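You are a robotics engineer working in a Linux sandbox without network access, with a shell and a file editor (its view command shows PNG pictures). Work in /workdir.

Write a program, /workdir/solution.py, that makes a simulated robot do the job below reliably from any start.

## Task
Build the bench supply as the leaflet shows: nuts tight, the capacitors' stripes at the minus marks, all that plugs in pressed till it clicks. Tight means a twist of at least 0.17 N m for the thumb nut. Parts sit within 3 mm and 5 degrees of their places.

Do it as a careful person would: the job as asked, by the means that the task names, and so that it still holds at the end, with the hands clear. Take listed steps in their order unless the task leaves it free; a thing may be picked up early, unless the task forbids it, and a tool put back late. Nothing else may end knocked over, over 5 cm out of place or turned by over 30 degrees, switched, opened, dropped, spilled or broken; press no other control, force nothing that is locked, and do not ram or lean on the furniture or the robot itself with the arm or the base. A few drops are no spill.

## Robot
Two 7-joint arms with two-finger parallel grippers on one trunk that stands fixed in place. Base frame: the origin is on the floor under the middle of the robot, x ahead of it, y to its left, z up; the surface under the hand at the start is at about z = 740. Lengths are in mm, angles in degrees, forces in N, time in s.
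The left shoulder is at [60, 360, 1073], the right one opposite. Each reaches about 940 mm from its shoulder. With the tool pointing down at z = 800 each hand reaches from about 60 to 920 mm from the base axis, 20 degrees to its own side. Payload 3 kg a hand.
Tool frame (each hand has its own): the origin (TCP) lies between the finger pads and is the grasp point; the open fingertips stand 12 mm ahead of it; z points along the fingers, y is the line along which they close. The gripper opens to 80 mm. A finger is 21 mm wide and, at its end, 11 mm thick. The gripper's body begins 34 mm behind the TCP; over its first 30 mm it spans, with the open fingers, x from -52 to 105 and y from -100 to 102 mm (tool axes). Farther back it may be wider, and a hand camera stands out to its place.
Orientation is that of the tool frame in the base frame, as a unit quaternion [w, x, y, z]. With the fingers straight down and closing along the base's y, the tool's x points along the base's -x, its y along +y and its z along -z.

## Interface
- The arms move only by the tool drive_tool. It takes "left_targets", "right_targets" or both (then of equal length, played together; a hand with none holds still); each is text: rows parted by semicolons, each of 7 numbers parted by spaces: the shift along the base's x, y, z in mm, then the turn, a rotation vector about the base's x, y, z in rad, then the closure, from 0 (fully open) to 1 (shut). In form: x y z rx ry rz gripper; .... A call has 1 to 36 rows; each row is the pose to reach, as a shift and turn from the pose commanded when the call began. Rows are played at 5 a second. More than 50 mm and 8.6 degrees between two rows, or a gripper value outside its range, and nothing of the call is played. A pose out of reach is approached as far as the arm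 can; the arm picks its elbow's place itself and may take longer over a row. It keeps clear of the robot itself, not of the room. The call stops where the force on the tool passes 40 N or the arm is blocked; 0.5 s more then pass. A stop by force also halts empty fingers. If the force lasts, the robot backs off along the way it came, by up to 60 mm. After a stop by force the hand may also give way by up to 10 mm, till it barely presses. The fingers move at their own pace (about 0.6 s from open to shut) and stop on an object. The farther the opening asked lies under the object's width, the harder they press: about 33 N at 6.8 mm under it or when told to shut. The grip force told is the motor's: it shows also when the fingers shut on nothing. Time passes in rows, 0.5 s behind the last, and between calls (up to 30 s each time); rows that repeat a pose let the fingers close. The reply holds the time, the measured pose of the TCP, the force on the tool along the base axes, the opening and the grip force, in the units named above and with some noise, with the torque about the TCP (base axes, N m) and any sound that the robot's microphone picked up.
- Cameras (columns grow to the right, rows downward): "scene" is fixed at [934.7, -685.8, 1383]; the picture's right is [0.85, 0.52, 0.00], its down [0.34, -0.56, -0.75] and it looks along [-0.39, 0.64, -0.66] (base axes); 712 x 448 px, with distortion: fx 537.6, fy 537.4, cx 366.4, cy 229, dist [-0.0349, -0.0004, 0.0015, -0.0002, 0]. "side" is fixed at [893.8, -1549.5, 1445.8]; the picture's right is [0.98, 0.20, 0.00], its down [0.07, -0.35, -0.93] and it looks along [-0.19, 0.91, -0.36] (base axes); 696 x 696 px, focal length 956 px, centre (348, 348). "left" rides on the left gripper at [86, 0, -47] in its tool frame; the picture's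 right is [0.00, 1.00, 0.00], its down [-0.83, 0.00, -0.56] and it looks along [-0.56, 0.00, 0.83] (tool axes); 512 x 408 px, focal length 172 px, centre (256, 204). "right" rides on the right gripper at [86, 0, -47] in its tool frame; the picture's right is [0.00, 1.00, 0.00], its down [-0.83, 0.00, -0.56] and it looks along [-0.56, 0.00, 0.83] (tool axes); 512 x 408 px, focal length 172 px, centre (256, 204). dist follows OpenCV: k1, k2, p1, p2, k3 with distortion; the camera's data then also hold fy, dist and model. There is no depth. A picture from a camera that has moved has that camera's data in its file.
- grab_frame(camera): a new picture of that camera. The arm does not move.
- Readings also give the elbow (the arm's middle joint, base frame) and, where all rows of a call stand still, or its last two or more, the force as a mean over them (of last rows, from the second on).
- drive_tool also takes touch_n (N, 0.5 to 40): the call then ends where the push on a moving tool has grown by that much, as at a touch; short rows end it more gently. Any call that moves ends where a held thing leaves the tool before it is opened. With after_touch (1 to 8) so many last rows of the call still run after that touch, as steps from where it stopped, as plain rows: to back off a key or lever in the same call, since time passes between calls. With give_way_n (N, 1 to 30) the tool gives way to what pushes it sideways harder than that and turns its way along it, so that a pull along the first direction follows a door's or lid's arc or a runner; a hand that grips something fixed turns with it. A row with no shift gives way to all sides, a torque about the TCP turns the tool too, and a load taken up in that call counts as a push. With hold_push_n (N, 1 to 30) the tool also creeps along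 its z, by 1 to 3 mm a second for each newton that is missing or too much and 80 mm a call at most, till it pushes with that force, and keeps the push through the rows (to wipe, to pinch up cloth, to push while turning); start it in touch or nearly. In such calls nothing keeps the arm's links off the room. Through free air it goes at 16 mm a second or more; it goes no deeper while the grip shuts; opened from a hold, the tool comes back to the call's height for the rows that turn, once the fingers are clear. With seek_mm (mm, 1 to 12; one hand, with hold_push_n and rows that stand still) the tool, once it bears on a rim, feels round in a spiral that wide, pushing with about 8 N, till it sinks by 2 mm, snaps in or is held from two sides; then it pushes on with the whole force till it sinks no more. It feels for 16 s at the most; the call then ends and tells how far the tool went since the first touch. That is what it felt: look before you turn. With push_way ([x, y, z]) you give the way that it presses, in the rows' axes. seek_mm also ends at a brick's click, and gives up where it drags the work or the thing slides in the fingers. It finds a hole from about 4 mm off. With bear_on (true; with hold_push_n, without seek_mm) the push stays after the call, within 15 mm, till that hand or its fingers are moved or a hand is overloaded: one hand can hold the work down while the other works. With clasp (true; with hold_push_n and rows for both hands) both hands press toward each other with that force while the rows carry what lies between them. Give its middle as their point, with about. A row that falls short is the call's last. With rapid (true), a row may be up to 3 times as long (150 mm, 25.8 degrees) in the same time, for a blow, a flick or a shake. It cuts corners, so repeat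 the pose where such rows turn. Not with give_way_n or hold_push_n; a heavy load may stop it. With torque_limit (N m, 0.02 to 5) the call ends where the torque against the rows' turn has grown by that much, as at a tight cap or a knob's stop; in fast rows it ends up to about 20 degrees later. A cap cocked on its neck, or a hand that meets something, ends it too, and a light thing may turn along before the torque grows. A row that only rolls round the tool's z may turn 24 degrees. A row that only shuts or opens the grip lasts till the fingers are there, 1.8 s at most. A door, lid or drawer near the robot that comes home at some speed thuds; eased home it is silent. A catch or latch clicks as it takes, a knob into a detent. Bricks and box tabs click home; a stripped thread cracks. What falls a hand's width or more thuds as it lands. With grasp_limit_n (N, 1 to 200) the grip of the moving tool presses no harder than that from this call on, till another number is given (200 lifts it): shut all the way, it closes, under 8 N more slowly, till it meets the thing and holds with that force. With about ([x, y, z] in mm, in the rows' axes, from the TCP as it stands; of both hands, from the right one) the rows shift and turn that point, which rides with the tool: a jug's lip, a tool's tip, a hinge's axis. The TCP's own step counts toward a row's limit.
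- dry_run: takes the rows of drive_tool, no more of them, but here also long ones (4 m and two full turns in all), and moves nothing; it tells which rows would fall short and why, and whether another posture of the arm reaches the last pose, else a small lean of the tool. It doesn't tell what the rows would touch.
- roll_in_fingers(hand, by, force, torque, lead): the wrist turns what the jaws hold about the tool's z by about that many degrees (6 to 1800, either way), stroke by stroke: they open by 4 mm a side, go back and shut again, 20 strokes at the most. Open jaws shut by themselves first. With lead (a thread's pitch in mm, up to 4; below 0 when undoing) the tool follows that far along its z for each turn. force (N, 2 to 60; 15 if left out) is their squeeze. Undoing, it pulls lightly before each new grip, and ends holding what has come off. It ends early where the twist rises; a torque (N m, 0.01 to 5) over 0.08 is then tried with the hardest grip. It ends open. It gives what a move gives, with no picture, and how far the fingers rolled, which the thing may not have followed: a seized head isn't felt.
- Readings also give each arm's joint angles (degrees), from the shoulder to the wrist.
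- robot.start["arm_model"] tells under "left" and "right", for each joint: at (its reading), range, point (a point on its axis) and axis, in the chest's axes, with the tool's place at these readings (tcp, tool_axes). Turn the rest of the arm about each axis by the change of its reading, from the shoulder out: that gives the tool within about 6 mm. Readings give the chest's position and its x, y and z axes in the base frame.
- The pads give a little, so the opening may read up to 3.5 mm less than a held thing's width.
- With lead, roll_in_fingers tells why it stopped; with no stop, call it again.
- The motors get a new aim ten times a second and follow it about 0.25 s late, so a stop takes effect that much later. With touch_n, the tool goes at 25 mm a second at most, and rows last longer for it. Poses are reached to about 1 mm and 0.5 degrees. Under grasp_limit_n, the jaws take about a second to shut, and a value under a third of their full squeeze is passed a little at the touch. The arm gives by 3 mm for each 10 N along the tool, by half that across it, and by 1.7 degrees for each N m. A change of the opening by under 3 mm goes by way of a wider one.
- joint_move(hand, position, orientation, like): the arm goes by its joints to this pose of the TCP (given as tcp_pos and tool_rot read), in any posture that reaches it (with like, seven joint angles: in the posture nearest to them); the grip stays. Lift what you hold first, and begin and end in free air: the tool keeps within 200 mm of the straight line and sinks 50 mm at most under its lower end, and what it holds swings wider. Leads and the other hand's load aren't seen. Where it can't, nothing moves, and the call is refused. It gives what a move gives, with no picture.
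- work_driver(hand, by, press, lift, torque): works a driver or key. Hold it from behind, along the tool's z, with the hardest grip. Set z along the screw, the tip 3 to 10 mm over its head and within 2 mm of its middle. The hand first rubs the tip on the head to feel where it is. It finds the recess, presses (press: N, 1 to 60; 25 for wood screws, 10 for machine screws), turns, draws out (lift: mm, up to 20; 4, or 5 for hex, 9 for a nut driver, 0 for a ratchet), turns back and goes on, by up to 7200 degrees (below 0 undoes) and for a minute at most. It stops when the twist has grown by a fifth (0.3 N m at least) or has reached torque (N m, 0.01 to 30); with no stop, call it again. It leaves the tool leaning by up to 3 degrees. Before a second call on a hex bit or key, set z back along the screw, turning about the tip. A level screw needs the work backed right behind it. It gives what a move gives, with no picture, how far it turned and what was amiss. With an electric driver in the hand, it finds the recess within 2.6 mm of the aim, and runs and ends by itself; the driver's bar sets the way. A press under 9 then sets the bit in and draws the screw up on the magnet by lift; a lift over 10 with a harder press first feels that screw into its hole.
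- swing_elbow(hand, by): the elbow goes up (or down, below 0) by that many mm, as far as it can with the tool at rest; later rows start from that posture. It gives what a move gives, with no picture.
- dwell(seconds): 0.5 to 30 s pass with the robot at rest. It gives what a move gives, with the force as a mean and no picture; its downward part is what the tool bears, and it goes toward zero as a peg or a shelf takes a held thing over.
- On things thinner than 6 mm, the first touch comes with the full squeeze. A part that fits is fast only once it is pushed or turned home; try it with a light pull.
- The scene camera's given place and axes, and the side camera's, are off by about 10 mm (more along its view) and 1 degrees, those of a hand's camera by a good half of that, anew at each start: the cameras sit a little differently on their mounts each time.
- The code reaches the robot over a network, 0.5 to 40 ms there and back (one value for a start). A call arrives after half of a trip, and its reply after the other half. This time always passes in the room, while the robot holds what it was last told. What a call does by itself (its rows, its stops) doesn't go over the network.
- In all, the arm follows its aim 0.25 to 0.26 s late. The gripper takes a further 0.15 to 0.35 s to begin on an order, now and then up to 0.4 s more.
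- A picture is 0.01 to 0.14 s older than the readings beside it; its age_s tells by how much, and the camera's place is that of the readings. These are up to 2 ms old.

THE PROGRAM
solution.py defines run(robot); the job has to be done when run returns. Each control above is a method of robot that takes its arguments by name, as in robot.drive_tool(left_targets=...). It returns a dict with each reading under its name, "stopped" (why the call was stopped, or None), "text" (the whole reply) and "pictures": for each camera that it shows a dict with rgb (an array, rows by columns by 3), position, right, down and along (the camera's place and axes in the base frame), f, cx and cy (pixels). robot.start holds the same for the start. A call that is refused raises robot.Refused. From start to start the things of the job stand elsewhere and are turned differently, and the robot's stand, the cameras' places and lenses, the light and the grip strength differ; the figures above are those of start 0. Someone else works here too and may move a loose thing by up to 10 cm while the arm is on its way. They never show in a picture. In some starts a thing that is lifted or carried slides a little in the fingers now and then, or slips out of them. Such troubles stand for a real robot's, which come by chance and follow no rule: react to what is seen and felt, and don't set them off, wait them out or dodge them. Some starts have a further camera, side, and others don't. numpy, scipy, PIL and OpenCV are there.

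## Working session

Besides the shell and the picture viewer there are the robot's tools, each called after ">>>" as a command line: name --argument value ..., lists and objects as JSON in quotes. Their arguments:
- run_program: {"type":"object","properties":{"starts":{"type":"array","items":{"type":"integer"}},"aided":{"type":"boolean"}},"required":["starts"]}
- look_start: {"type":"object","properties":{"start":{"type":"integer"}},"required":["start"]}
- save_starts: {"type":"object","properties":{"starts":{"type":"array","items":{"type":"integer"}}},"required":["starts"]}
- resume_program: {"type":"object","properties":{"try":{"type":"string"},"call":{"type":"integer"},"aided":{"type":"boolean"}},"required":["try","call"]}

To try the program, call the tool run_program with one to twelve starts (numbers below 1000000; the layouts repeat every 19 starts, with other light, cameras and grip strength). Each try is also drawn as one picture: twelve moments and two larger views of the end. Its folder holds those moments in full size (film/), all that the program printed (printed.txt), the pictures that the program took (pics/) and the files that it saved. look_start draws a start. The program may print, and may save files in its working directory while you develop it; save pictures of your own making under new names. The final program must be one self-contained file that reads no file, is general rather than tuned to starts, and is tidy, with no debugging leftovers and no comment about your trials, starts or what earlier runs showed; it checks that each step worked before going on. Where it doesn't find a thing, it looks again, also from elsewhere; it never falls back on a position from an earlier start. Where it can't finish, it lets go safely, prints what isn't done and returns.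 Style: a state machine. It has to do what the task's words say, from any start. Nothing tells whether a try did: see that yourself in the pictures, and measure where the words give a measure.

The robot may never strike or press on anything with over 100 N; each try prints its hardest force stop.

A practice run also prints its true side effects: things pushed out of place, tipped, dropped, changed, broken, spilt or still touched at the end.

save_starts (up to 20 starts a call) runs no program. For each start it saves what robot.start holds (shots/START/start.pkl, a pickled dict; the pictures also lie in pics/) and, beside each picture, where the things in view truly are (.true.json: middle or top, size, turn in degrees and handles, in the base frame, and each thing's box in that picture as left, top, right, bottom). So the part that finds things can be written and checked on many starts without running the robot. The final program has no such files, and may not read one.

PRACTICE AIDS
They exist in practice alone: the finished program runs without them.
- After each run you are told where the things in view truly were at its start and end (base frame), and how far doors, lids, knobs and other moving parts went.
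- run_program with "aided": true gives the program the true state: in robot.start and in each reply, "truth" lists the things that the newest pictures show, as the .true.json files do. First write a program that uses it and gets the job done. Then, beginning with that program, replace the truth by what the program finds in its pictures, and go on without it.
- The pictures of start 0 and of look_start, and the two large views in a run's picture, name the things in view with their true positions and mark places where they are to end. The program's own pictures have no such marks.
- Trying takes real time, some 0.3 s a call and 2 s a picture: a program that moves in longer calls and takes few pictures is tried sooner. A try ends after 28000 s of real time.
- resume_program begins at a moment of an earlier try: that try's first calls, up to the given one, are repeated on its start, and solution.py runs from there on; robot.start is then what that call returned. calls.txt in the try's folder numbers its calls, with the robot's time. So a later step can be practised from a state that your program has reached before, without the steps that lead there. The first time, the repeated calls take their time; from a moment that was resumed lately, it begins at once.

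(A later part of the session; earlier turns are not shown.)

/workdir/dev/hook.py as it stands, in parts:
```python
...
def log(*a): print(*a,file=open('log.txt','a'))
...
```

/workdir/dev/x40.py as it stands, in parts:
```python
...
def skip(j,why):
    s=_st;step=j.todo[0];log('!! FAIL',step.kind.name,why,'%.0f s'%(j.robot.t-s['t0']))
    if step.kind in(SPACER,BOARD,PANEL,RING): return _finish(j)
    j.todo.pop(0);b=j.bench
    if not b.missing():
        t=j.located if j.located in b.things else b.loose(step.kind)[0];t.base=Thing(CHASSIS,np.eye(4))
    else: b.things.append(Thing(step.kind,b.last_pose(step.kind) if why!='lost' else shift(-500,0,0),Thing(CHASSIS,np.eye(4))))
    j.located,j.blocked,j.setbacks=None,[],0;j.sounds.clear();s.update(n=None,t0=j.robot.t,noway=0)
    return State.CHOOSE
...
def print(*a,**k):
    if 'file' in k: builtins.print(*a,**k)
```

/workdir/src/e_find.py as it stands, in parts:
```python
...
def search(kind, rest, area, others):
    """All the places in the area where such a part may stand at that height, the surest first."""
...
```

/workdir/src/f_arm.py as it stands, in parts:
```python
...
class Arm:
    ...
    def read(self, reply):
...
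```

>>> run_program --starts '[100,101,102,103]' --aided true

```text
start 100: the program crashed; ended at 482 s after 246 calls; force stops 0; side effects: none; picture: runs/032_start100/film.png
truly, at the start (base frame, mm): supply chassis middle [612.0, -66.0, 774.0], turned -56.0 degrees; ring transformer middle [357.0, 89.0, 755.0], turned -49.0 degrees; clamp disc middle [414.0, 22.0, 746.0], turned -41.0 degrees; board spacer middle [484.0, 204.0, 747.0], turned -6.0 degrees; board spacer middle [497.0, 131.0, 747.0], turned -34.0 degrees; regulator board middle [576.0, 187.0, 757.0], turned -45.0 degrees; cooling fan middle [897.0, -212.0, 760.0], turned -23.0 degrees; thumb nut middle [417.0, 149.0, 748.0], turned -45.0 degrees; thumb nut middle [528.0, 107.0, 748.0], turned -59.0 degrees; thumb nut middle [458.0, 92.0, 748.0], turned -32.0 degrees; smoothing capacitor middle [732.0, -286.0, 765.0], turned -45.0 degrees; smoothing capacitor middle [770.0, -325.0, 765.0], turned -45.0 degrees; square rectifier middle [694.0, -248.0, 755.0], turned -45.0 degrees; cube relay middle [750.0, -192.0, 780.0], turned -45.0 degrees; fuse carrier middle [786.0, -228.0, 765.0], turned -45.0 degrees; heat sink middle [824.0, -265.0, 791.0], turned -45.0 degrees
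truly, at the end (base frame, mm): supply chassis middle [612.0, -66.0, 774.0], turned -56.0 degrees; ring transformer middle [596.0, 38.0, 765.0], turned -43.0 degrees; clamp disc middle [529.0, 53.0, 746.0], turned -110.0 degrees; board spacer middle [600.0, -125.0, 756.0], turned -6.0 degrees; board spacer middle [512.0, 7.0, 756.0], turned -13.0 degrees; regulator board middle [556.0, -60.0, 768.0], turned -56.0 degrees; cooling fan middle [897.0, -212.0, 760.0], turned -23.0 degrees; thumb nut middle [417.0, 149.0, 748.0], turned -45.0 degrees; thumb nut middle [528.0, 107.0, 748.0], turned -59.0 degrees; thumb nut middle [511.0, 7.0, 779.0], turned 46.0 degrees; smoothing capacitor middle [732.0, -286.0, 765.0], turned -45.0 degrees; smoothing capacitor middle [770.0, -325.0, 765.0], turned -45.0 degrees; square rectifier middle [694.0, -248.0, 755.0], turned -45.0 degrees; cube relay middle [750.0, -192.0, 780.0], turned -45.0 degrees; fuse carrier middle [786.0, -228.0, 765.0], turned -45.0 degrees; heat sink middle [824.0, -265.0, 791.0], turned -45.0 degrees
1,  9.40000000e+00,
        -1.22464680e-16, -1.00000000e+00,  0.00000000e+00],
       [-1.24630650e+02,  3.93069660e+01,  9.40000000e+00,
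         1.56434465e-01, -9.87688341e-01,  0.00000000e+00],
       [-1.23531695e+02,  3.47294902e+01,  9.40000000e+00,
         3.09016994e-01, -9.51056516e-01,  0.00000000e+00],
       [-1.21730196e+02,  3.03802850e+01,  9.40000000e+00,
         4.53990500e-01, -8.91006524e-01,  0.00000000e+00],
       [-1.19270510e+02,  2.63664424e+01,  9.40000000e+00,
         5.87785252e-01, -8.09016994e-01,  0.00000000e+00],
       [-1.16213203e+02,  2.27867966e+01,  9.40000000e+00,
         7.07106781e-01, -7.07106781e-01,  0.00000000e+00],
       [-1.12633558e+02,  1.97294902e+01,  9.40000000e+00,
         8.09016994e-01, -5.87785252e-01,  0.00000000e+00],
       [-1.08619715e+02,  1.72698043e+01,  9.40000000e+00,
         8.91006524e-01, -4.53990500e-01,  0.00000000e+00],
       [-1.04270510e+02,  1.54683045e+01,  9.40000000e+00,
         9.51056516e-01, -3.09016994e-01,  0.00000000e+00],
       [-9.96930340e+01,  1.43693498e+01,  9.40000000e+00,
         9.87688341e-01, -1.56434465e-01,  0.00000000e+00],
       [-9.50000000e+01,  1.40000000e+01,  9.40000000e+00,
         1.00000000e+00, -1.83697020e-16,  0.00000000e+00],
       [-9.03069660e+01,  1.43693498e+01,  9.40000000e+00,
         9.87688341e-01,  1.56434465e-01,  0.00000000e+00],
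       [-8.57294902e+01,  1.54683045e+01,  9.40000000e+00,
         9.51056516e-01,  3.09016994e-01,  0.00000000e+00],
       [-8.13802850e+01,  1.72698043e+01,  9.40000000e+00,
         8.91006524e-01,  4.53990500e-01,  0.00000000e+00],
       [-7.73664424e+01,  1.97294902e+01,  9.40000000e+00,
         8.09016994e-01,  5.87785252e-01,  0.00000000e+00],
       [-7.37867966e+01,  2.27867966e+01,  9.40000000e+00,
         7.07106781e-01,  7.07106781e-01,  0.00000000e+00],
       [-7.07294902e+01,  2.63664424e+01,  9.40000000e+00,
         5.87785252e-01,  8.09016994e-01,  0.00000000e+00],
       [-6.82698043e+01,  3.03802850e+01,  9.40000000e+00,
         4.53990500e-01,  8.91006524e-01,  0.00000000e+00],
       [-6.64683045e+01,  3.47294902e+01,  9.40000000e+00,
         3.09016994e-01,  9.51056516e-01,  0.00000000e+00],
       [-6.53693498e+01,  3.93069660e+01,  9.40000000e+00,
         1.56434465e-01,  9.87688341e-01,  0.00000000e+00]])], period=360, coats=()), pose=array([[1., 0., 0., 0.],
       [0., 1., 0., 0.],
       [0., 0., 1., 0.],
       [0., 0., 0., 1.]]), base=None) is not in list

start 101: the program crashed; ended at 1304 s after 604 calls; force stops 0; side effects: psu can1 on the floor; picture: runs/032_start101/film.png
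truly, at the start (base frame, mm): supply chassis middle [610.0, -56.0, 774.0], turned -46.0 degrees; ring transformer middle [361.0, 83.0, 755.0], turned -49.0 degrees; clamp disc middle [427.0, 46.0, 746.0], turned -45.0 degrees; board spacer middle [526.0, 108.0, 747.0], turned -77.0 degrees; board spacer middle [467.0, 151.0, 747.0], turned -71.0 degrees; regulator board middle [576.0, 187.0, 757.0], turned -45.0 degrees; cooling fan middle [866.0, -321.0, 760.0], turned -53.0 degrees; thumb nut middle [442.0, 217.0, 748.0], turned -51.0 degrees; thumb nut middle [420.0, 119.0, 748.0], turned -58.0 degrees; thumb nut middle [480.0, 85.0, 748.0], turned -21.0 degrees; smoothing capacitor middle [732.0, -286.0, 765.0], turned -45.0 degrees; smoothing capacitor middle [770.0, -325.0, 765.0], turned -45.0 degrees; square rectifier middle [694.0, -248.0, 755.0], turned -45.0 degrees; cube relay middle [750.0, -192.0, 780.0], turned -45.0 degrees; fuse carrier middle [786.0, -228.0, 765.0], turned -45.0 degrees; heat sink middle [824.0, -265.0, 791.0], turned -45.0 degrees
truly, at the end (base frame, mm): supply chassis middle [610.0, -56.0, 774.0], turned -46.0 degrees; ring transformer middle [576.0, 42.0, 765.0], turned -49.0 degrees; clamp disc middle [575.0, 43.0, 786.0], turned -57.0 degrees; board spacer middle [497.0, -2.0, 756.0], turned -78.0 degrees; board spacer middle [608.0, -117.0, 756.0], turned -63.0 degrees; regulator board middle [553.0, -60.0, 768.0], turned -46.0 degrees; cooling fan middle [866.0, -321.0, 760.0], turned -53.0 degrees; thumb nut middle [575.0, 43.0, 806.0], turned -47.0 degrees; thumb nut middle [609.0, -117.0, 779.0], turned 168.0 degrees; thumb nut middle [497.0, -2.0, 779.0], turned -107.0 degrees; smoothing capacitor middle [737.0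, -277.0, 762.0], turned -136.0 degrees; smoothing capacitor middle [683.0, -804.0, 11.0], turned -31.0 degrees; square rectifier middle [694.0, -248.0, 755.0], turned -45.0 degrees; cube relay middle [584.0, -91.0, 781.0], turned -46.0 degrees; fuse carrier middle [786.0, -228.0, 765.0], turned -45.0 degrees; heat sink middle [824.0, -265.0, 791.0], turned -45.0 degrees
1,  9.40000000e+00,
        -1.22464680e-16, -1.00000000e+00,  0.00000000e+00],
       [-1.24630650e+02,  3.93069660e+01,  9.40000000e+00,
         1.56434465e-01, -9.87688341e-01,  0.00000000e+00],
       [-1.23531695e+02,  3.47294902e+01,  9.40000000e+00,
         3.09016994e-01, -9.51056516e-01,  0.00000000e+00],
       [-1.21730196e+02,  3.03802850e+01,  9.40000000e+00,
         4.53990500e-01, -8.91006524e-01,  0.00000000e+00],
       [-1.19270510e+02,  2.63664424e+01,  9.40000000e+00,
         5.87785252e-01, -8.09016994e-01,  0.00000000e+00],
       [-1.16213203e+02,  2.27867966e+01,  9.40000000e+00,
         7.07106781e-01, -7.07106781e-01,  0.00000000e+00],
       [-1.12633558e+02,  1.97294902e+01,  9.40000000e+00,
         8.09016994e-01, -5.87785252e-01,  0.00000000e+00],
       [-1.08619715e+02,  1.72698043e+01,  9.40000000e+00,
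         8.91006524e-01, -4.53990500e-01,  0.00000000e+00],
       [-1.04270510e+02,  1.54683045e+01,  9.40000000e+00,
         9.51056516e-01, -3.09016994e-01,  0.00000000e+00],
       [-9.96930340e+01,  1.43693498e+01,  9.40000000e+00,
         9.87688341e-01, -1.56434465e-01,  0.00000000e+00],
       [-9.50000000e+01,  1.40000000e+01,  9.40000000e+00,
         1.00000000e+00, -1.83697020e-16,  0.00000000e+00],
       [-9.03069660e+01,  1.43693498e+01,  9.40000000e+00,
         9.87688341e-01,  1.56434465e-01,  0.00000000e+00],
       [-8.57294902e+01,  1.54683045e+01,  9.40000000e+00,
         9.51056516e-01,  3.09016994e-01,  0.00000000e+00],
       [-8.13802850e+01,  1.72698043e+01,  9.40000000e+00,
         8.91006524e-01,  4.53990500e-01,  0.00000000e+00],
       [-7.73664424e+01,  1.97294902e+01,  9.40000000e+00,
         8.09016994e-01,  5.87785252e-01,  0.00000000e+00],
       [-7.37867966e+01,  2.27867966e+01,  9.40000000e+00,
         7.07106781e-01,  7.07106781e-01,  0.00000000e+00],
       [-7.07294902e+01,  2.63664424e+01,  9.40000000e+00,
         5.87785252e-01,  8.09016994e-01,  0.00000000e+00],
       [-6.82698043e+01,  3.03802850e+01,  9.40000000e+00,
         4.53990500e-01,  8.91006524e-01,  0.00000000e+00],
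       [-6.64683045e+01,  3.47294902e+01,  9.40000000e+00,
         3.09016994e-01,  9.51056516e-01,  0.00000000e+00],
       [-6.53693498e+01,  3.93069660e+01,  9.40000000e+00,
         1.56434465e-01,  9.87688341e-01,  0.00000000e+00]])], period=360, coats=()), pose=array([[1., 0., 0., 0.],
       [0., 1., 0., 0.],
       [0., 0., 1., 0.],
       [0., 0., 0., 1.]]), base=None) is not in list

start 102: the program crashed; ended at 504 s after 252 calls; force stops 0; side effects: none; picture: runs/032_start102/film.png
truly, at the start (base frame, mm): supply chassis middle [580.0, -76.0, 774.0], turned -48.0 degrees; ring transformer middle [352.0, 93.0, 755.0], turned -53.0 degrees; clamp disc middle [436.0, 49.0, 746.0], turned -39.0 degrees; board spacer middle [457.0, 230.0, 747.0], turned -37.0 degrees; board spacer middle [474.0, 164.0, 747.0], turned -15.0 degrees; regulator board middle [576.0, 187.0, 757.0], turned -45.0 degrees; cooling fan middle [909.0, -125.0, 760.0], turned -30.0 degrees; thumb nut middle [411.0, 142.0, 748.0], turned -45.0 degrees; thumb nut middle [555.0, 119.0, 748.0], turned -35.0 degrees; thumb nut middle [480.0, 103.0, 748.0], turned -62.0 degrees; smoothing capacitor middle [732.0, -286.0, 765.0], turned -45.0 degrees; smoothing capacitor middle [770.0, -325.0, 765.0], turned -45.0 degrees; square rectifier middle [694.0, -248.0, 755.0], turned -45.0 degrees; cube relay middle [750.0, -192.0, 780.0], turned -45.0 degrees; fuse carrier middle [786.0, -228.0, 765.0], turned -45.0 degrees; heat sink middle [824.0, -265.0, 791.0], turned -45.0 degrees
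truly, at the end (base frame, mm): supply chassis middle [580.0, -76.0, 774.0], turned -48.0 degrees; ring transformer middle [548.0, 24.0, 765.0], turned -53.0 degrees; clamp disc middle [494.0, 8.0, 757.0], turned -69.0 degrees; board spacer middle [577.0, -137.0, 756.0], turned -37.0 degrees; board spacer middle [468.0, -18.0, 756.0], turned 4.0 degrees; regulator board middle [522.0, -77.0, 768.0], turned -48.0 degrees; cooling fan middle [909.0, -125.0, 760.0], turned -30.0 degrees; thumb nut middle [411.0, 142.0, 748.0], turned -45.0 degrees; thumb nut middle [555.0, 119.0, 748.0], turned -35.0 degrees; thumb nut middle [469.0, -18.0, 779.0], turned -25.0 degrees; smoothing capacitor middle [732.0, -286.0, 765.0], turned -45.0 degrees; smoothing capacitor middle [770.0, -325.0, 765.0], turned -45.0 degrees; square rectifier middle [694.0, -248.0, 755.0], turned -45.0 degrees; cube relay middle [750.0, -192.0, 780.0], turned -45.0 degrees; fuse carrier middle [786.0, -228.0, 765.0], turned -45.0 degrees; heat sink middle [824.0, -265.0, 791.0], turned -45.0 degrees
1,  9.40000000e+00,
        -1.22464680e-16, -1.00000000e+00,  0.00000000e+00],
       [-1.24630650e+02,  3.93069660e+01,  9.40000000e+00,
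         1.56434465e-01, -9.87688341e-01,  0.00000000e+00],
       [-1.23531695e+02,  3.47294902e+01,  9.40000000e+00,
         3.09016994e-01, -9.51056516e-01,  0.00000000e+00],
       [-1.21730196e+02,  3.03802850e+01,  9.40000000e+00,
         4.53990500e-01, -8.91006524e-01,  0.00000000e+00],
       [-1.19270510e+02,  2.63664424e+01,  9.40000000e+00,
         5.87785252e-01, -8.09016994e-01,  0.00000000e+00],
       [-1.16213203e+02,  2.27867966e+01,  9.40000000e+00,
         7.07106781e-01, -7.07106781e-01,  0.00000000e+00],
       [-1.12633558e+02,  1.97294902e+01,  9.40000000e+00,
         8.09016994e-01, -5.87785252e-01,  0.00000000e+00],
       [-1.08619715e+02,  1.72698043e+01,  9.40000000e+00,
         8.91006524e-01, -4.53990500e-01,  0.00000000e+00],
       [-1.04270510e+02,  1.54683045e+01,  9.40000000e+00,
         9.51056516e-01, -3.09016994e-01,  0.00000000e+00],
       [-9.96930340e+01,  1.43693498e+01,  9.40000000e+00,
         9.87688341e-01, -1.56434465e-01,  0.00000000e+00],
       [-9.50000000e+01,  1.40000000e+01,  9.40000000e+00,
         1.00000000e+00, -1.83697020e-16,  0.00000000e+00],
       [-9.03069660e+01,  1.43693498e+01,  9.40000000e+00,
         9.87688341e-01,  1.56434465e-01,  0.00000000e+00],
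       [-8.57294902e+01,  1.54683045e+01,  9.40000000e+00,
         9.51056516e-01,  3.09016994e-01,  0.00000000e+00],
       [-8.13802850e+01,  1.72698043e+01,  9.40000000e+00,
         8.91006524e-01,  4.53990500e-01,  0.00000000e+00],
       [-7.73664424e+01,  1.97294902e+01,  9.40000000e+00,
         8.09016994e-01,  5.87785252e-01,  0.00000000e+00],
       [-7.37867966e+01,  2.27867966e+01,  9.40000000e+00,
         7.07106781e-01,  7.07106781e-01,  0.00000000e+00],
       [-7.07294902e+01,  2.63664424e+01,  9.40000000e+00,
         5.87785252e-01,  8.09016994e-01,  0.00000000e+00],
       [-6.82698043e+01,  3.03802850e+01,  9.40000000e+00,
         4.53990500e-01,  8.91006524e-01,  0.00000000e+00],
       [-6.64683045e+01,  3.47294902e+01,  9.40000000e+00,
         3.09016994e-01,  9.51056516e-01,  0.00000000e+00],
       [-6.53693498e+01,  3.93069660e+01,  9.40000000e+00,
         1.56434465e-01,  9.87688341e-01,  0.00000000e+00]])], period=360, coats=()), pose=array([[1., 0., 0., 0.],
       [0., 1., 0., 0.],
       [0., 0., 1., 0.],
       [0., 0., 0., 1.]]), base=None) is not in list

start 103: the program crashed; ended at 1108 s after 534 calls; force stops 0; side effects: none; picture: runs/032_start103/film.png
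truly, at the start (base frame, mm): supply chassis middle [591.0, -61.0, 774.0], turned -50.0 degrees; ring transformer middle [368.0, 101.0, 755.0], turned -47.0 degrees; clamp disc middle [410.0, 26.0, 746.0], turned -49.0 degrees; board spacer middle [531.0, 125.0, 747.0], turned -72.0 degrees; board spacer middle [465.0, 178.0, 747.0], turned -22.0 degrees; regulator board middle [576.0, 187.0, 757.0], turned -45.0 degrees; cooling fan middle [931.0, -197.0, 760.0], turned -27.0 degrees; thumb nut middle [390.0, 169.0, 748.0], turned -36.0 degrees; thumb nut middle [426.0, 141.0, 748.0], turned -47.0 degrees; thumb nut middle [462.0, 97.0, 748.0], turned -53.0 degrees; smoothing capacitor middle [732.0, -286.0, 765.0], turned -45.0 degrees; smoothing capacitor middle [770.0, -325.0, 765.0], turned -45.0 degrees; square rectifier middle [694.0, -248.0, 755.0], turned -45.0 degrees; cube relay middle [750.0, -192.0, 780.0], turned -45.0 degrees; fuse carrier middle [786.0, -228.0, 765.0], turned -45.0 degrees; heat sink middle [824.0, -265.0, 791.0], turned -45.0 degrees
truly, at the end (base frame, mm): supply chassis middle [591.0, -61.0, 774.0], turned -50.0 degrees; ring transformer middle [564.0, 40.0, 765.0], turned -27.0 degrees; clamp disc middle [564.0, 40.0, 786.0], turned -47.0 degrees; board spacer middle [483.0, 2.0, 756.0], turned -72.0 degrees; board spacer middle [585.0, -122.0, 756.0], turned -60.0 degrees; regulator board middle [535.0, -61.0, 768.0], turned -50.0 degrees; cooling fan middle [931.0, -197.0, 760.0], turned -27.0 degrees; thumb nut middle [564.0, 40.0, 806.0], turned -30.0 degrees; thumb nut middle [585.0, -121.0, 779.0], turned -25.0 degrees; thumb nut middle [483.0, 2.0, 779.0], turned 127.0 degrees; smoothing capacitor middle [621.0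, -147.0, 760.0], turned -142.0 degrees; smoothing capacitor middle [740.0, -296.0, 762.0], turned -135.0 degrees; square rectifier middle [694.0, -248.0, 755.0], turned -45.0 degrees; cube relay middle [563.0, -94.0, 781.0], turned -50.0 degrees; fuse carrier middle [786.0, -228.0, 765.0], turned -45.0 degrees; heat sink middle [824.0, -265.0, 791.0], turned -45.0 degrees
1,  9.40000000e+00,
        -1.22464680e-16, -1.00000000e+00,  0.00000000e+00],
       [-1.24630650e+02,  3.93069660e+01,  9.40000000e+00,
         1.56434465e-01, -9.87688341e-01,  0.00000000e+00],
       [-1.23531695e+02,  3.47294902e+01,  9.40000000e+00,
         3.09016994e-01, -9.51056516e-01,  0.00000000e+00],
       [-1.21730196e+02,  3.03802850e+01,  9.40000000e+00,
         4.53990500e-01, -8.91006524e-01,  0.00000000e+00],
       [-1.19270510e+02,  2.63664424e+01,  9.40000000e+00,
         5.87785252e-01, -8.09016994e-01,  0.00000000e+00],
       [-1.16213203e+02,  2.27867966e+01,  9.40000000e+00,
         7.07106781e-01, -7.07106781e-01,  0.00000000e+00],
       [-1.12633558e+02,  1.97294902e+01,  9.40000000e+00,
         8.09016994e-01, -5.87785252e-01,  0.00000000e+00],
       [-1.08619715e+02,  1.72698043e+01,  9.40000000e+00,
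         8.91006524e-01, -4.53990500e-01,  0.00000000e+00],
       [-1.04270510e+02,  1.54683045e+01,  9.40000000e+00,
         9.51056516e-01, -3.09016994e-01,  0.00000000e+00],
       [-9.96930340e+01,  1.43693498e+01,  9.40000000e+00,
         9.87688341e-01, -1.56434465e-01,  0.00000000e+00],
       [-9.50000000e+01,  1.40000000e+01,  9.40000000e+00,
         1.00000000e+00, -1.83697020e-16,  0.00000000e+00],
       [-9.03069660e+01,  1.43693498e+01,  9.40000000e+00,
         9.87688341e-01,  1.56434465e-01,  0.00000000e+00],
       [-8.57294902e+01,  1.54683045e+01,  9.40000000e+00,
         9.51056516e-01,  3.09016994e-01,  0.00000000e+00],
       [-8.13802850e+01,  1.72698043e+01,  9.40000000e+00,
         8.91006524e-01,  4.53990500e-01,  0.00000000e+00],
       [-7.73664424e+01,  1.97294902e+01,  9.40000000e+00,
         8.09016994e-01,  5.87785252e-01,  0.00000000e+00],
       [-7.37867966e+01,  2.27867966e+01,  9.40000000e+00,
         7.07106781e-01,  7.07106781e-01,  0.00000000e+00],
       [-7.07294902e+01,  2.63664424e+01,  9.40000000e+00,
         5.87785252e-01,  8.09016994e-01,  0.00000000e+00],
       [-6.82698043e+01,  3.03802850e+01,  9.40000000e+00,
         4.53990500e-01,  8.91006524e-01,  0.00000000e+00],
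       [-6.64683045e+01,  3.47294902e+01,  9.40000000e+00,
         3.09016994e-01,  9.51056516e-01,  0.00000000e+00],
       [-6.53693498e+01,  3.93069660e+01,  9.40000000e+00,
         1.56434465e-01,  9.87688341e-01,  0.00000000e+00]])], period=360, coats=()), pose=array([[1., 0., 0., 0.],
       [0., 1., 0., 0.],
       [0., 0., 1., 0.],
       [0., 0., 0., 1.]]), base=None) is not in list
```

```bash
cd /workdir; sed -i 's/t.base=Thing(CHASSIS,np.eye(4))/t.base=b.chassis/; s/,Thing(CHASSIS,np.eye(4))))/,b.chassis))/' dev/x40.py; cat > dev/dl.sh <<'E'
#!/bin/bash
# drop test summary: only the steps with a drop
for r in "$@"; do echo "== $r"; awk '/^!! DROP/{p=1} p&&/^!!|^plan|^judge (anyhow|located)/{print} /^!! (OK|FAIL)/{p=0}' $r/log.txt | grep -v "test drop" | sed -e "s/'//g" -e 's/judge anyhow [a-z ]*\[\(w[0-9]*\)[^]]*\] \[[^]]*\]/  any \1/' -e 's/judge located.*//' -e 's/ cpu [0-9]*//' -e 's/^plan [a-z ]*\([A-Z]\)/  plan \1/' -e 's/ skew 0//' -e 's/TROUBLE \([a-z_]*\) Trouble/T \1/' | grep . | cut -c1-${W:-175}; done
E
chmod +x dev/dl.sh; dev/dl.sh runs/032_start10[0-3]
```

```text
== runs/032_start100
!! DROP clamp disc row 10 at [595.  38. 828.]
  any w040 90 [528.9 52.6 12.1 | yaw 0.0 tilt 180.0] [529.  53. 746.] 0.57
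  any w044 30 [528.7 52.7 12.0 | yaw -9.5 tilt 180.0] [529.  53. 746.] 0.57
!! T choose(there is no way to take the clamp disc)
!! FAIL clamp disc noway 47 s
!! DROP thumb nut row 6 at [512.   9. 802.]
  any w049 90 [480.3 87.8 4.7 | yaw -51.6 tilt 51.5] [477.  93. 750.] 0.77
  any w053 30 [480.5 87.7 5.2 | yaw -51.2 tilt 51.5] [477.  92. 750.] 0.86
  plan REST left score 0.61 ease 1.00/1.00 w 24 z 22 lean -0->-30 bank -0 yaw -51->-60 open 36/36 cost 0.00 [480.5 87.7 5.2 | yaw -51.2 tilt 51.5]
  any w058 90 [413.7 56.7 -0.0 | yaw -111.1 tilt 0.0] [414.  57. 748.] 0.78
  plan SCREW left score 0.98 ease 1.00/1.00 w 24 z 22 lean 0->0 bank 0 yaw -181->-146 open 36/36 cost 0.00 [413.7 56.7 0.0 | yaw -111.1 tilt 0.0]
!! OK thumb nut 147 s setbacks 2
== runs/032_start101
!! DROP spacer row 5 at [497.  -3. 800.]
  any w020 90 [500.9 11.2 9.1 | yaw -45.8 tilt 0.0] [501.  11. 756.] 0.86
  plan STACK left score 1.00 ease 1.00/1.00 w 14 z 15 lean 0->0 bank 0 yaw 64->64 open 26/26 cost 0.00 [500.9 11.2 9.1 | yaw -45.8 tilt 0.0]
!! OK spacer 54 s setbacks 1
!! DROP spacer row 6 at [552. -14. 778.]
  any w027 90 [523.4 39.1 22.8 | yaw -5.4 tilt 180.0] [523.  39. 756.] 0.82
  any w031 30 [523.4 39.2 9.1 | yaw -55.4 tilt 0.0] [523.  39. 756.] 0.76
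  plan STACK left score 0.92 ease 1.00/1.00 w 14 z 17 lean 10->10 bank 0 yaw 35->44 open 26/26 cost 0.06 [523.4 39.2 9.1 | yaw -55.4 tilt 0.0]
!! OK spacer 77 s setbacks 1
!! DROP clamp disc row 3 at [518.  43. 803.]
  any w044 90 [473.6 44.0 -0.1 | yaw 0.3 tilt 0.0] [474.  44. 746.] 0.81
  any w048 30 [473.6 44.2 0.1 | yaw -130.5 tilt 0.0] [474.  44. 746.] 0.77
  plan STACK left score 0.96 ease 1.00/1.00 w 17 z 17 lean 0->0 bank 0 yaw -61->-76 open 29/29 cost 0.00 [473.6 44.2 0.0 | yaw -130.5 tilt 0.0]
!! OK clamp disc 83 s setbacks 1
!! DROP thumb nut row 4 at [497.   3. 792.]
  any w055 90 [489.6 40.5 0.2 | yaw 0.2 tilt 0.0] [490.  41. 748.] 0.74
  any w059 30 [489.8 40.7 0.0 | yaw 0.5 tilt 0.0] [490.  41. 748.] 0.77
  plan SCREW right score 0.78 ease 1.00/1.00 w 24 z 25 lean -24->-24 bank 0 yaw 130->64 open 36/36 cost 0.14 [489.8 40.7 0.0 | yaw 0.5 tilt 0.0]
!! OK thumb nut 91 s setbacks 1
!! DROP thumb nut row 9 at [565. -64. 791.]
  any w065 90 [535.5 26.2 24.3 | yaw 0.0 tilt 180.0] [536.  26. 757.] 0.74
  any w069 30 [535.6 26.1 24.2 | yaw -90.0 tilt 180.0] [536.  26. 756.] 0.85
  plan REST right score -1.95 ease -0.06/1.00 w 24 z -0 lean 0->0 bank -0 yaw 203->210 open 32/36 cost 0.01 [535.6 26.1 24.2 | yaw -90.0 tilt 180.0]
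  any w074 90 [426.0 100.3 15.7 | yaw -90.0 tilt 180.0] [426. 100. 748.] 0.81
  plan REST right score -0.13 ease 1.00/0.63 w 24 z -3 lean -39->31 bank -0 yaw -44->-30 open 36/36 cost 0.23 [426.0 100.3 15.7 | yaw -90.0 tilt 180.0]
  any w079 90 [406.9 105.7 5.1 | yaw 152.9 tilt 51.5] [412. 103. 750.] 0.90
  plan SCREW left score 0.84 ease 1.00/1.00 w 24 z 21 lean -30->22 bank -0 yaw -27->-46 open 36/36 cost 0.09 [406.9 105.7 5.1 | yaw 152.9 tilt 51.5]
!! TROUBLE carry Slip(the part has slipped out of the fingers)
  any w083 90 [459.1 47.7 10.9 | yaw 1.0 tilt 90.0] [467.  50. 751.] 0.73
  any w087 30 [458.9 47.9 10.9 | yaw -0.2 tilt 90.0] [466.  50. 751.] 0.77
  plan REST left score 0.17 ease 0.92/1.00 w 24 z 12 lean -30->-30 bank 0 yaw -165->-150 open 32/36 cost 0.09 [458.9 47.9 10.9 | yaw -0.2 tilt 90.0]
  any w092 90 [419.4 94.9 11.0 | yaw -78.4 tilt 90.0] [426.  99. 751.] 0.76
  plan REST left score 0.49 ease 1.00/1.00 w 24 z 15 lean -39->25 bank -0 yaw 30->30 open 36/36 cost 0.12 [419.4 94.9 11.0 | yaw -78.4 tilt 90.0]
  any w097 90 [417.0 95.2 0.2 | yaw -70.8 tilt 0.0] [417.  95. 748.] 0.79
  plan SCREW left score 0.98 ease 1.00/1.00 w 24 z 22 lean 0->0 bank 0 yaw -221->-196 open 36/36 cost 0.00 [417.0 95.2 0.0 | yaw -70.8 tilt 0.0]
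!! OK thumb nut 419 s setbacks 6
!! DROP thumb nut row 6 at [533.  95. 790.]
  any w103 90 [510.5 124.9 0.3 | yaw 0.2 tilt 0.0] [510. 125. 748.] 0.74
  any w107 30 [510.5 124.9 0.1 | yaw -89.5 tilt 0.0] [510. 125. 748.] 0.72
  plan SCREW left score 0.99 ease 1.00/1.00 w 24 z 22 lean 0->0 bank 0 yaw -210->-206 open 36/36 cost 0.00 [510.5 124.9 0.0 | yaw -89.5 tilt 0.0]
!! OK thumb nut 74 s setbacks 1
!! DROP capacitor row 3 at [ 662. -199.  781.]
  any w113 90 [749.8 -295.0 22.0 | yaw -16.9 tilt 90.0] [ 740. -285.  762.] 0.66
  any w117 30 [749.3 -294.7 21.3 | yaw 5.0 tilt 90.0] [ 740. -285.  761.] 0.67
!! T choose(there is no way to take the capacitor)
!! FAIL capacitor noway 44 s
!! DROP capacitor row 2 at [ 714. -252.  788.]
  any w122 90 [799.1 -160.7 25.6 | yaw 172.9 tilt 93.8] [ 801. -174.  765.] 0.22
  any w126 90 [754.5 -221.3 30.4 | yaw 0.0 tilt 0.0] [ 755. -221.  784.] 0.37
  any w130 30 [751.6 -292.7 21.4 | yaw -143.3 tilt 90.0] [ 742. -282.  761.] 0.47
  any w134 90 [731.9 -254.5 28.3 | yaw 107.2 tilt 90.0] [ 732. -241.  768.] 0.22
  any w138 90 [675.5 -259.0 9.7 | yaw -180.0 tilt 0.0] [ 676. -259.  763.] 0.19
!! FAIL capacitor lost 112 s
!! DROP relay row 6 at [589. -95. 800.]
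  any w143 90 [647.6 -129.2 16.5 | yaw -40.6 tilt 46.5] [ 644. -126.  762.] 0.93
  any w147 30 [646.9 -129.0 15.5 | yaw 139.0 tilt 41.3] [ 643. -126.  761.] 0.89
  plan PLUG right score 0.93 ease 1.00/1.00 w 26 z 19 lean 0->41 bank -0 yaw 139->134 open 38/38 cost 0.00 [646.9 -129.0 15.5 | yaw -41.0 tilt 41.3]
!! OK relay 84 s setbacks 1
== runs/032_start102
!! DROP clamp disc row 7 at [548.  24. 830.]
  any w040 90 [493.8 9.0 22.4 | yaw -104.0 tilt 180.0] [494.   9. 756.] 0.48
  any w044 30 [494.3 9.3 22.1 | yaw -166.0 tilt 180.0] [494.   9. 756.] 0.49
  any w048 90 [494.6 9.5 23.4 | yaw -32.5 tilt 159.7] [493.   8. 758.] 0.44
  any w052 30 [494.1 9.4 22.0 | yaw 108.4 tilt 180.0] [494.   9. 756.] 0.44
  any w056 90 [494.2 17.3 33.4 | yaw 0.0 tilt 5.2] [494.  17. 779.] 0.25
  any w060 90 [508.1 -125.4 21.3 | yaw -47.3 tilt 133.3] [ 511. -122.  757.] 0.42
  any w064 30 [535.9 -107.9 22.6 | yaw -128.3 tilt 74.7] [ 540. -104.  764.] 0.25
!! FAIL clamp disc lost 153 s
!! DROP thumb nut row 8 at [468. -18. 803.]
  any w069 90 [468.7 -18.5 31.1 | yaw 179.2 tilt 0.0] [469. -18. 779.] 0.41
  any w073 30 [466.3 -17.0 31.2 | yaw -71.1 tilt 13.1] [468. -18. 779.] 0.55
  plan SCREW left score 0.97 ease 1.00/1.00 w 24 z 22 lean -11->0 bank 6 yaw -2->42 open 36/36 cost 0.00 [466.3 -17.0 31.2 | yaw -71.1 tilt 13.1]
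!! OK thumb nut 75 s setbacks 1
== runs/032_start103
!! DROP spacer row 5 at [516.  49. 776.]
  any w023 90 [494.7 100.3 0.3 | yaw 41.2 tilt 0.0] [495. 100. 747.] 0.79
  any w027 30 [494.4 100.7 0.1 | yaw -159.0 tilt 0.0] [494. 101. 747.] 0.85
  plan STACK left score 0.92 ease 1.00/1.00 w 14 z 17 lean -10->-10 bank 0 yaw -189->-220 open 26/26 cost 0.06 [494.4 100.7 0.0 | yaw -159.0 tilt 0.0]
!! OK spacer 84 s setbacks 1
!! DROP clamp disc row 2 at [498.  35. 791.]
  any w040 90 [428.8 28.1 -0.1 | yaw 166.7 tilt 0.0] [429.  28. 746.] 0.72
  any w044 30 [428.8 28.0 0.3 | yaw -12.5 tilt 0.0] [429.  28. 746.] 0.76
  plan STACK left score 0.99 ease 1.00/1.00 w 17 z 17 lean 0->0 bank 0 yaw -223->-220 open 29/29 cost 0.00 [428.8 28.0 0.0 | yaw -12.5 tilt 0.0]
!! OK clamp disc 74 s setbacks 1
!! DROP thumb nut row 6 at [482.   3. 801.]
  any w051 90 [474.7 47.8 15.7 | yaw 63.4 tilt 180.0] [475.  48. 748.] 0.78
  any w055 30 [474.6 47.8 16.2 | yaw -90.0 tilt 180.0] [475.  48. 748.] 0.70
  plan REST right score -0.16 ease 0.70/1.00 w 24 z -3 lean -46->25 bank 0 yaw 124->240 open 36/36 cost 0.28 [474.6 47.8 16.2 | yaw -90.0 tilt 180.0]
  any w060 90 [427.3 72.1 5.5 | yaw -83.2 tilt 51.9] [424.  67. 750.] 0.63
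  plan REST right score 0.60 ease 1.00/1.00 w 24 z 22 lean -0->-30 bank 0 yaw 61->60 open 36/36 cost 0.00 [427.3 72.1 5.5 | yaw -83.2 tilt 51.9]
  any w065 90 [415.8 60.0 -0.9 | yaw 68.8 tilt 0.0] [416.  60. 747.] 0.64
  plan SCREW right score 0.99 ease 1.00/1.00 w 24 z 22 lean 0->0 bank 0 yaw 229->230 open 36/36 cost 0.00 [415.8 60.0 0.0 | yaw 68.8 tilt 0.0]
!! OK thumb nut 217 s setbacks 3
!! DROP thumb nut row 7 at [526. -19. 792.]
  any w071 90 [485.0 46.4 -0.6 | yaw -0.1 tilt 0.0] [485.  46. 747.] 0.63
  any w075 30 [485.6 46.2 0.3 | yaw -73.4 tilt 0.0] [486.  46. 748.] 0.73
  plan SCREW right score 0.82 ease 1.00/1.00 w 24 z 25 lean -24->-24 bank 0 yaw 127->150 open 36/36 cost 0.14 [485.6 46.2 0.0 | yaw -73.4 tilt 0.0]
!! OK thumb nut 77 s setbacks 1
!! DROP thumb nut row 9 at [547.  52. 818.]
  any w081 90 [517.5 74.2 -0.6 | yaw -172.6 tilt 5.7] [518.  74. 747.] 0.63
  any w085 30 [518.6 73.7 -0.1 | yaw -9.1 tilt 0.0] [519.  74. 748.] 0.75
  plan SCREW right score 0.83 ease 1.00/1.00 w 24 z 25 lean -24->-24 bank 0 yaw 131->130 open 36/36 cost 0.14 [518.6 73.7 0.0 | yaw -9.1 tilt 0.0]
!! OK thumb nut 80 s setbacks 1
!! DROP capacitor row 9 at [559. -84. 799.]
  any w091 90 [612.9 -136.5 18.7 | yaw 145.2 tilt 90.0] [ 621. -147.  759.] 0.57
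  any w095 30 [612.5 -135.9 17.9 | yaw 156.6 tilt 90.0] [ 621. -147.  758.] 0.64
  any w099 90 [584.6 -60.3 13.5 | yaw -0.0 tilt 5.5] [585. -59. 767.] 0.23
  any w103 90 [518.9 -24.2 33.1 | yaw 0.0 tilt 0.0] [519. -24. 787.] 0.17
  any w107 90 [612.0 -136.0 19.5 | yaw -70.4 tilt 92.9] [ 620. -147.  759.] 0.60
  any w111 30 [612.4 -136.0 17.6 | yaw -158.7 tilt 90.0] [ 621. -147.  758.] 0.62
!! FAIL capacitor lost 134 s
!! DROP capacitor row 2 at [ 704. -254.  781.]
  any w116 90 [613.2 -134.6 19.6 | yaw 142.3 tilt 90.0] [ 621. -146.  760.] 0.57
  any w120 30 [612.0 -136.3 17.7 | yaw 112.4 tilt 90.0] [ 621. -147.  758.] 0.67
!! T choose(there is no way to take the capacitor)
!! FAIL capacitor noway 43 s
!! DROP relay row 10 at [564. -95. 799.]
  any w125 90 [556.2 -84.4 43.3 | yaw 130.9 tilt 90.0] [551. -79. 783.] 0.56
  plan REST right score 0.55 ease 1.00/1.00 w 26 z 13 lean 15->-39 bank 0 yaw -49->-60 open 38/38 cost 0.05 [556.2 -84.4 43.3 | yaw -49.1 tilt 90.0]
  any w130 90 [432.9 128.2 4.7 | yaw 120.4 tilt 41.3] [430. 132. 750.] 0.49
  any w134 30 [432.7 128.0 5.6 | yaw 121.2 tilt 41.3] [430. 132. 751.] 0.54
  plan PLUG right score 0.94 ease 1.00/1.00 w 26 z 19 lean -0->41 bank -0 yaw 121->130 open 38/38 cost 0.00 [432.7 128.0 5.6 | yaw -58.8 tilt 41.3]
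!! OK relay 138 s setbacks 2
```

```bash
cd /workdir && cat > dev/e26.py <<'E'
import re,glob,sys,numpy as np,collections
ev=collections.defaultdict(list);N=collections.Counter()
for r in sorted(sum([glob.glob(f'runs/{a}_start*') for a in sys.argv[1:]],[])):
    L=open(r+'/log.txt').read().split('\n');plan=None;out=[]
    for i,l in enumerate(L):
        if l.startswith('plan'): plan=l
        if l.startswith('>> carry'):
            kind=l[9:];blk=[]
            for m in L[i+1:]:
                if m.startswith('>> '): break
                blk.append(m)
            if any('DROP' in m for m in blk): continue
            N[kind]+=1;z=re.search(r'w \d+ skew \S+ z \S+ lean \S+',plan)[0]
            if any('Slip' in m for m in blk):
                row=[re.search(r'n=(\d+).*stopped in row (\d+)',m) for m in blk if 'left the tool' in m]
                out.append(f'DROP {kind} {z} {[x.groups() for x in row if x]}');ev[kind].append('D');continue
            f=[(np.array(re.search(r'\[([^]]*)\]',m)[1].split(),float),float(m.split()[-1])) for m in blk if 'check_slid' in m]
            if len(f)==3:
                k=int(np.argmax([q for _,q in f]));s=3*k-f[k][0][2]
                if abs(s)>2.2: out.append(f'slide {s:.1f} {kind} {z} q {[q for _,q in f]}');ev[kind].append(round(s,1))
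    if out: print(r);[print('    ',o) for o in out]
for k in N: print(k,N[k],[str(e) for e in ev[k]])
E
python3 dev/e26.py 026 028 031 032
```

```text
runs/026_start22
     slide 2.3 transformer w 58 skew 0 z 32 lean 0->0 q [0.72, 0.88, 0.52]
runs/026_start24
     slide 3.9 fan w 41 skew 0 z 39 lean -17->-17 q [0.36, 0.38, 0.4]
runs/026_start25
     slide 2.5 transformer w 58 skew 0 z 32 lean 0->0 q [0.69, 0.9, 0.94]
     slide 3.3 fan w 41 skew 0 z 39 lean -17->-17 q [0.55, 0.93, 0.28]
     slide 6.0 panel w 56 skew 0 z 48 lean 0->0 q [0.36, 0.59, 0.85]
runs/026_start28
     slide 3.1 transformer w 58 skew 0 z 32 lean 0->0 q [0.63, 0.9, 0.85]
runs/028_start19
     slide 3.7 heat sink w 50 skew 0 z 36 lean 0->0 q [0.48, 0.9, 0.54]
runs/028_start21
     slide 2.5 transformer w 58 skew 0 z 32 lean 0->0 q [0.76, 0.9, 0.46]
runs/028_start26
     slide 4.4 fan w 12 skew -24 z 43 lean -45->-45 q [0.58, 0.58, 0.63]
runs/028_start29
     slide 2.8 transformer w 58 skew 0 z 32 lean 0->0 q [0.67, 0.91, 0.49]
runs/028_start31
     slide 5.0 blue knob w 20 skew 0 z 23 lean -39->-17 q [0.17, 0.16, 0.18]
runs/028_start32
     slide 2.5 fan w 12 skew -24 z 43 lean -45->-45 q [0.45, 0.55, 0.45]
runs/028_start33
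     DROP thumb nut w 24 skew 0 z 22 lean 0->0 [('16', '10')]
runs/028_start34
     DROP thumb nut w 24 skew 0 z 22 lean 0->0 [('18', '13')]
     DROP thumb nut w 24 skew 0 z 23 lean 10->10 [('13', '11')]
runs/028_start35
     DROP red knob w 20 skew 0 z 18 lean -24->-24 [('23', '9')]
runs/028_start37
     slide 6.0 fan w 12 skew -24 z 43 lean -45->-45 q [0.29, 0.43, 0.45]
     slide 3.0 fan w 41 skew 0 z 36 lean 0->0 q [0.13, 0.31, 0.11]
     slide 3.1 fan w 41 skew 0 z 19 lean -0->-30 q [0.28, 0.42, 0.19]
runs/028_start41
     DROP thumb nut w 24 skew 0 z 22 lean 0->0 [('10', '7')]
     slide 2.6 meter w 43 skew 0 z 33 lean 17->17 q [0.42, 0.64, 0.32]
runs/031_start39
     DROP relay w 26 skew 0 z 17 lean 0->0 [('14', '14')]
     slide 6.8 fan w 12 skew -24 z 43 lean -38->-38 q [0.45, 0.52, 0.56]
     slide 4.6 fan w 41 skew 0 z 36 lean 0->0 q [0.63, 0.67, 0.91]
runs/031_start46
     slide 2.7 fan w 12 skew -24 z 43 lean -48->-48 q [0.29, 0.53, 0.53]
runs/031_start50
     slide 3.5 red knob w 20 skew 0 z 23 lean 17->17 q [0.53, 0.66, 0.35]
runs/031_start53
     slide 8.6 blue knob w 20 skew 0 z 22 lean -48->-48 q [0.62, 0.67, 0.88]
runs/031_start55
     DROP fan w 41 skew 0 z 36 lean 0->0 [('17', '17')]
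runs/031_start56
     slide 6.4 fan w 12 skew -24 z 43 lean -48->-48 q [0.53, 0.47, 0.59]
runs/031_start60
     slide 6.8 blue knob w 20 skew 0 z 23 lean -43->-43 q [0.51, 0.59, 0.69]
runs/032_start100
     DROP board w 20 skew 0 z 16 lean 0->0 [('16', '8')]
runs/032_start101
     slide 3.2 thumb nut w 24 skew 0 z -3 lean -39->31 q [0.67, 0.76, 0.38]
     DROP thumb nut w 24 skew 0 z 21 lean -30->22 [('18', '11')]
     slide 4.8 thumb nut w 24 skew 0 z 15 lean -39->25 q [0.6, 0.6, 0.65]
runs/032_start102
     slide 2.8 thumb nut w 24 skew 0 z 22 lean -11->0 q [0.28, 0.37, 0.25]
runs/032_start103
     slide 2.4 transformer w 58 skew 0 z 32 lean 0->0 q [0.73, 0.88, 0.44]
     slide 3.2 thumb nut w 24 skew 0 z -3 lean -46->25 q [0.77, 0.79, 0.79]
     slide 2.7 relay w 26 skew 0 z 19 lean -0->41 q [0.81, 0.85, 0.38]
spacer 67 []
transformer 32 ['2.3', '2.5', '3.1', '2.5', '2.8', '2.4']
board 33 ['D']
clamp disc 30 []
thumb nut 102 ['D', 'D', 'D', 'D', '3.2', 'D', '4.8', '2.8', '3.2']
capacitor 54 []
relay 31 ['D', '2.7']
rectifier 27 []
fuse carrier 27 []
heat sink 27 ['3.7']
fan 51 ['3.9', '3.3', '4.4', '2.5', '6.0', '3.0', '3.1', '6.8', '4.6', '2.7', 'D', '6.4']
panel 26 ['6.0']
meter 26 ['2.6']
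red knob 27 ['D', '3.5']
blue knob 27 ['5.0', '8.6', '6.8']
```

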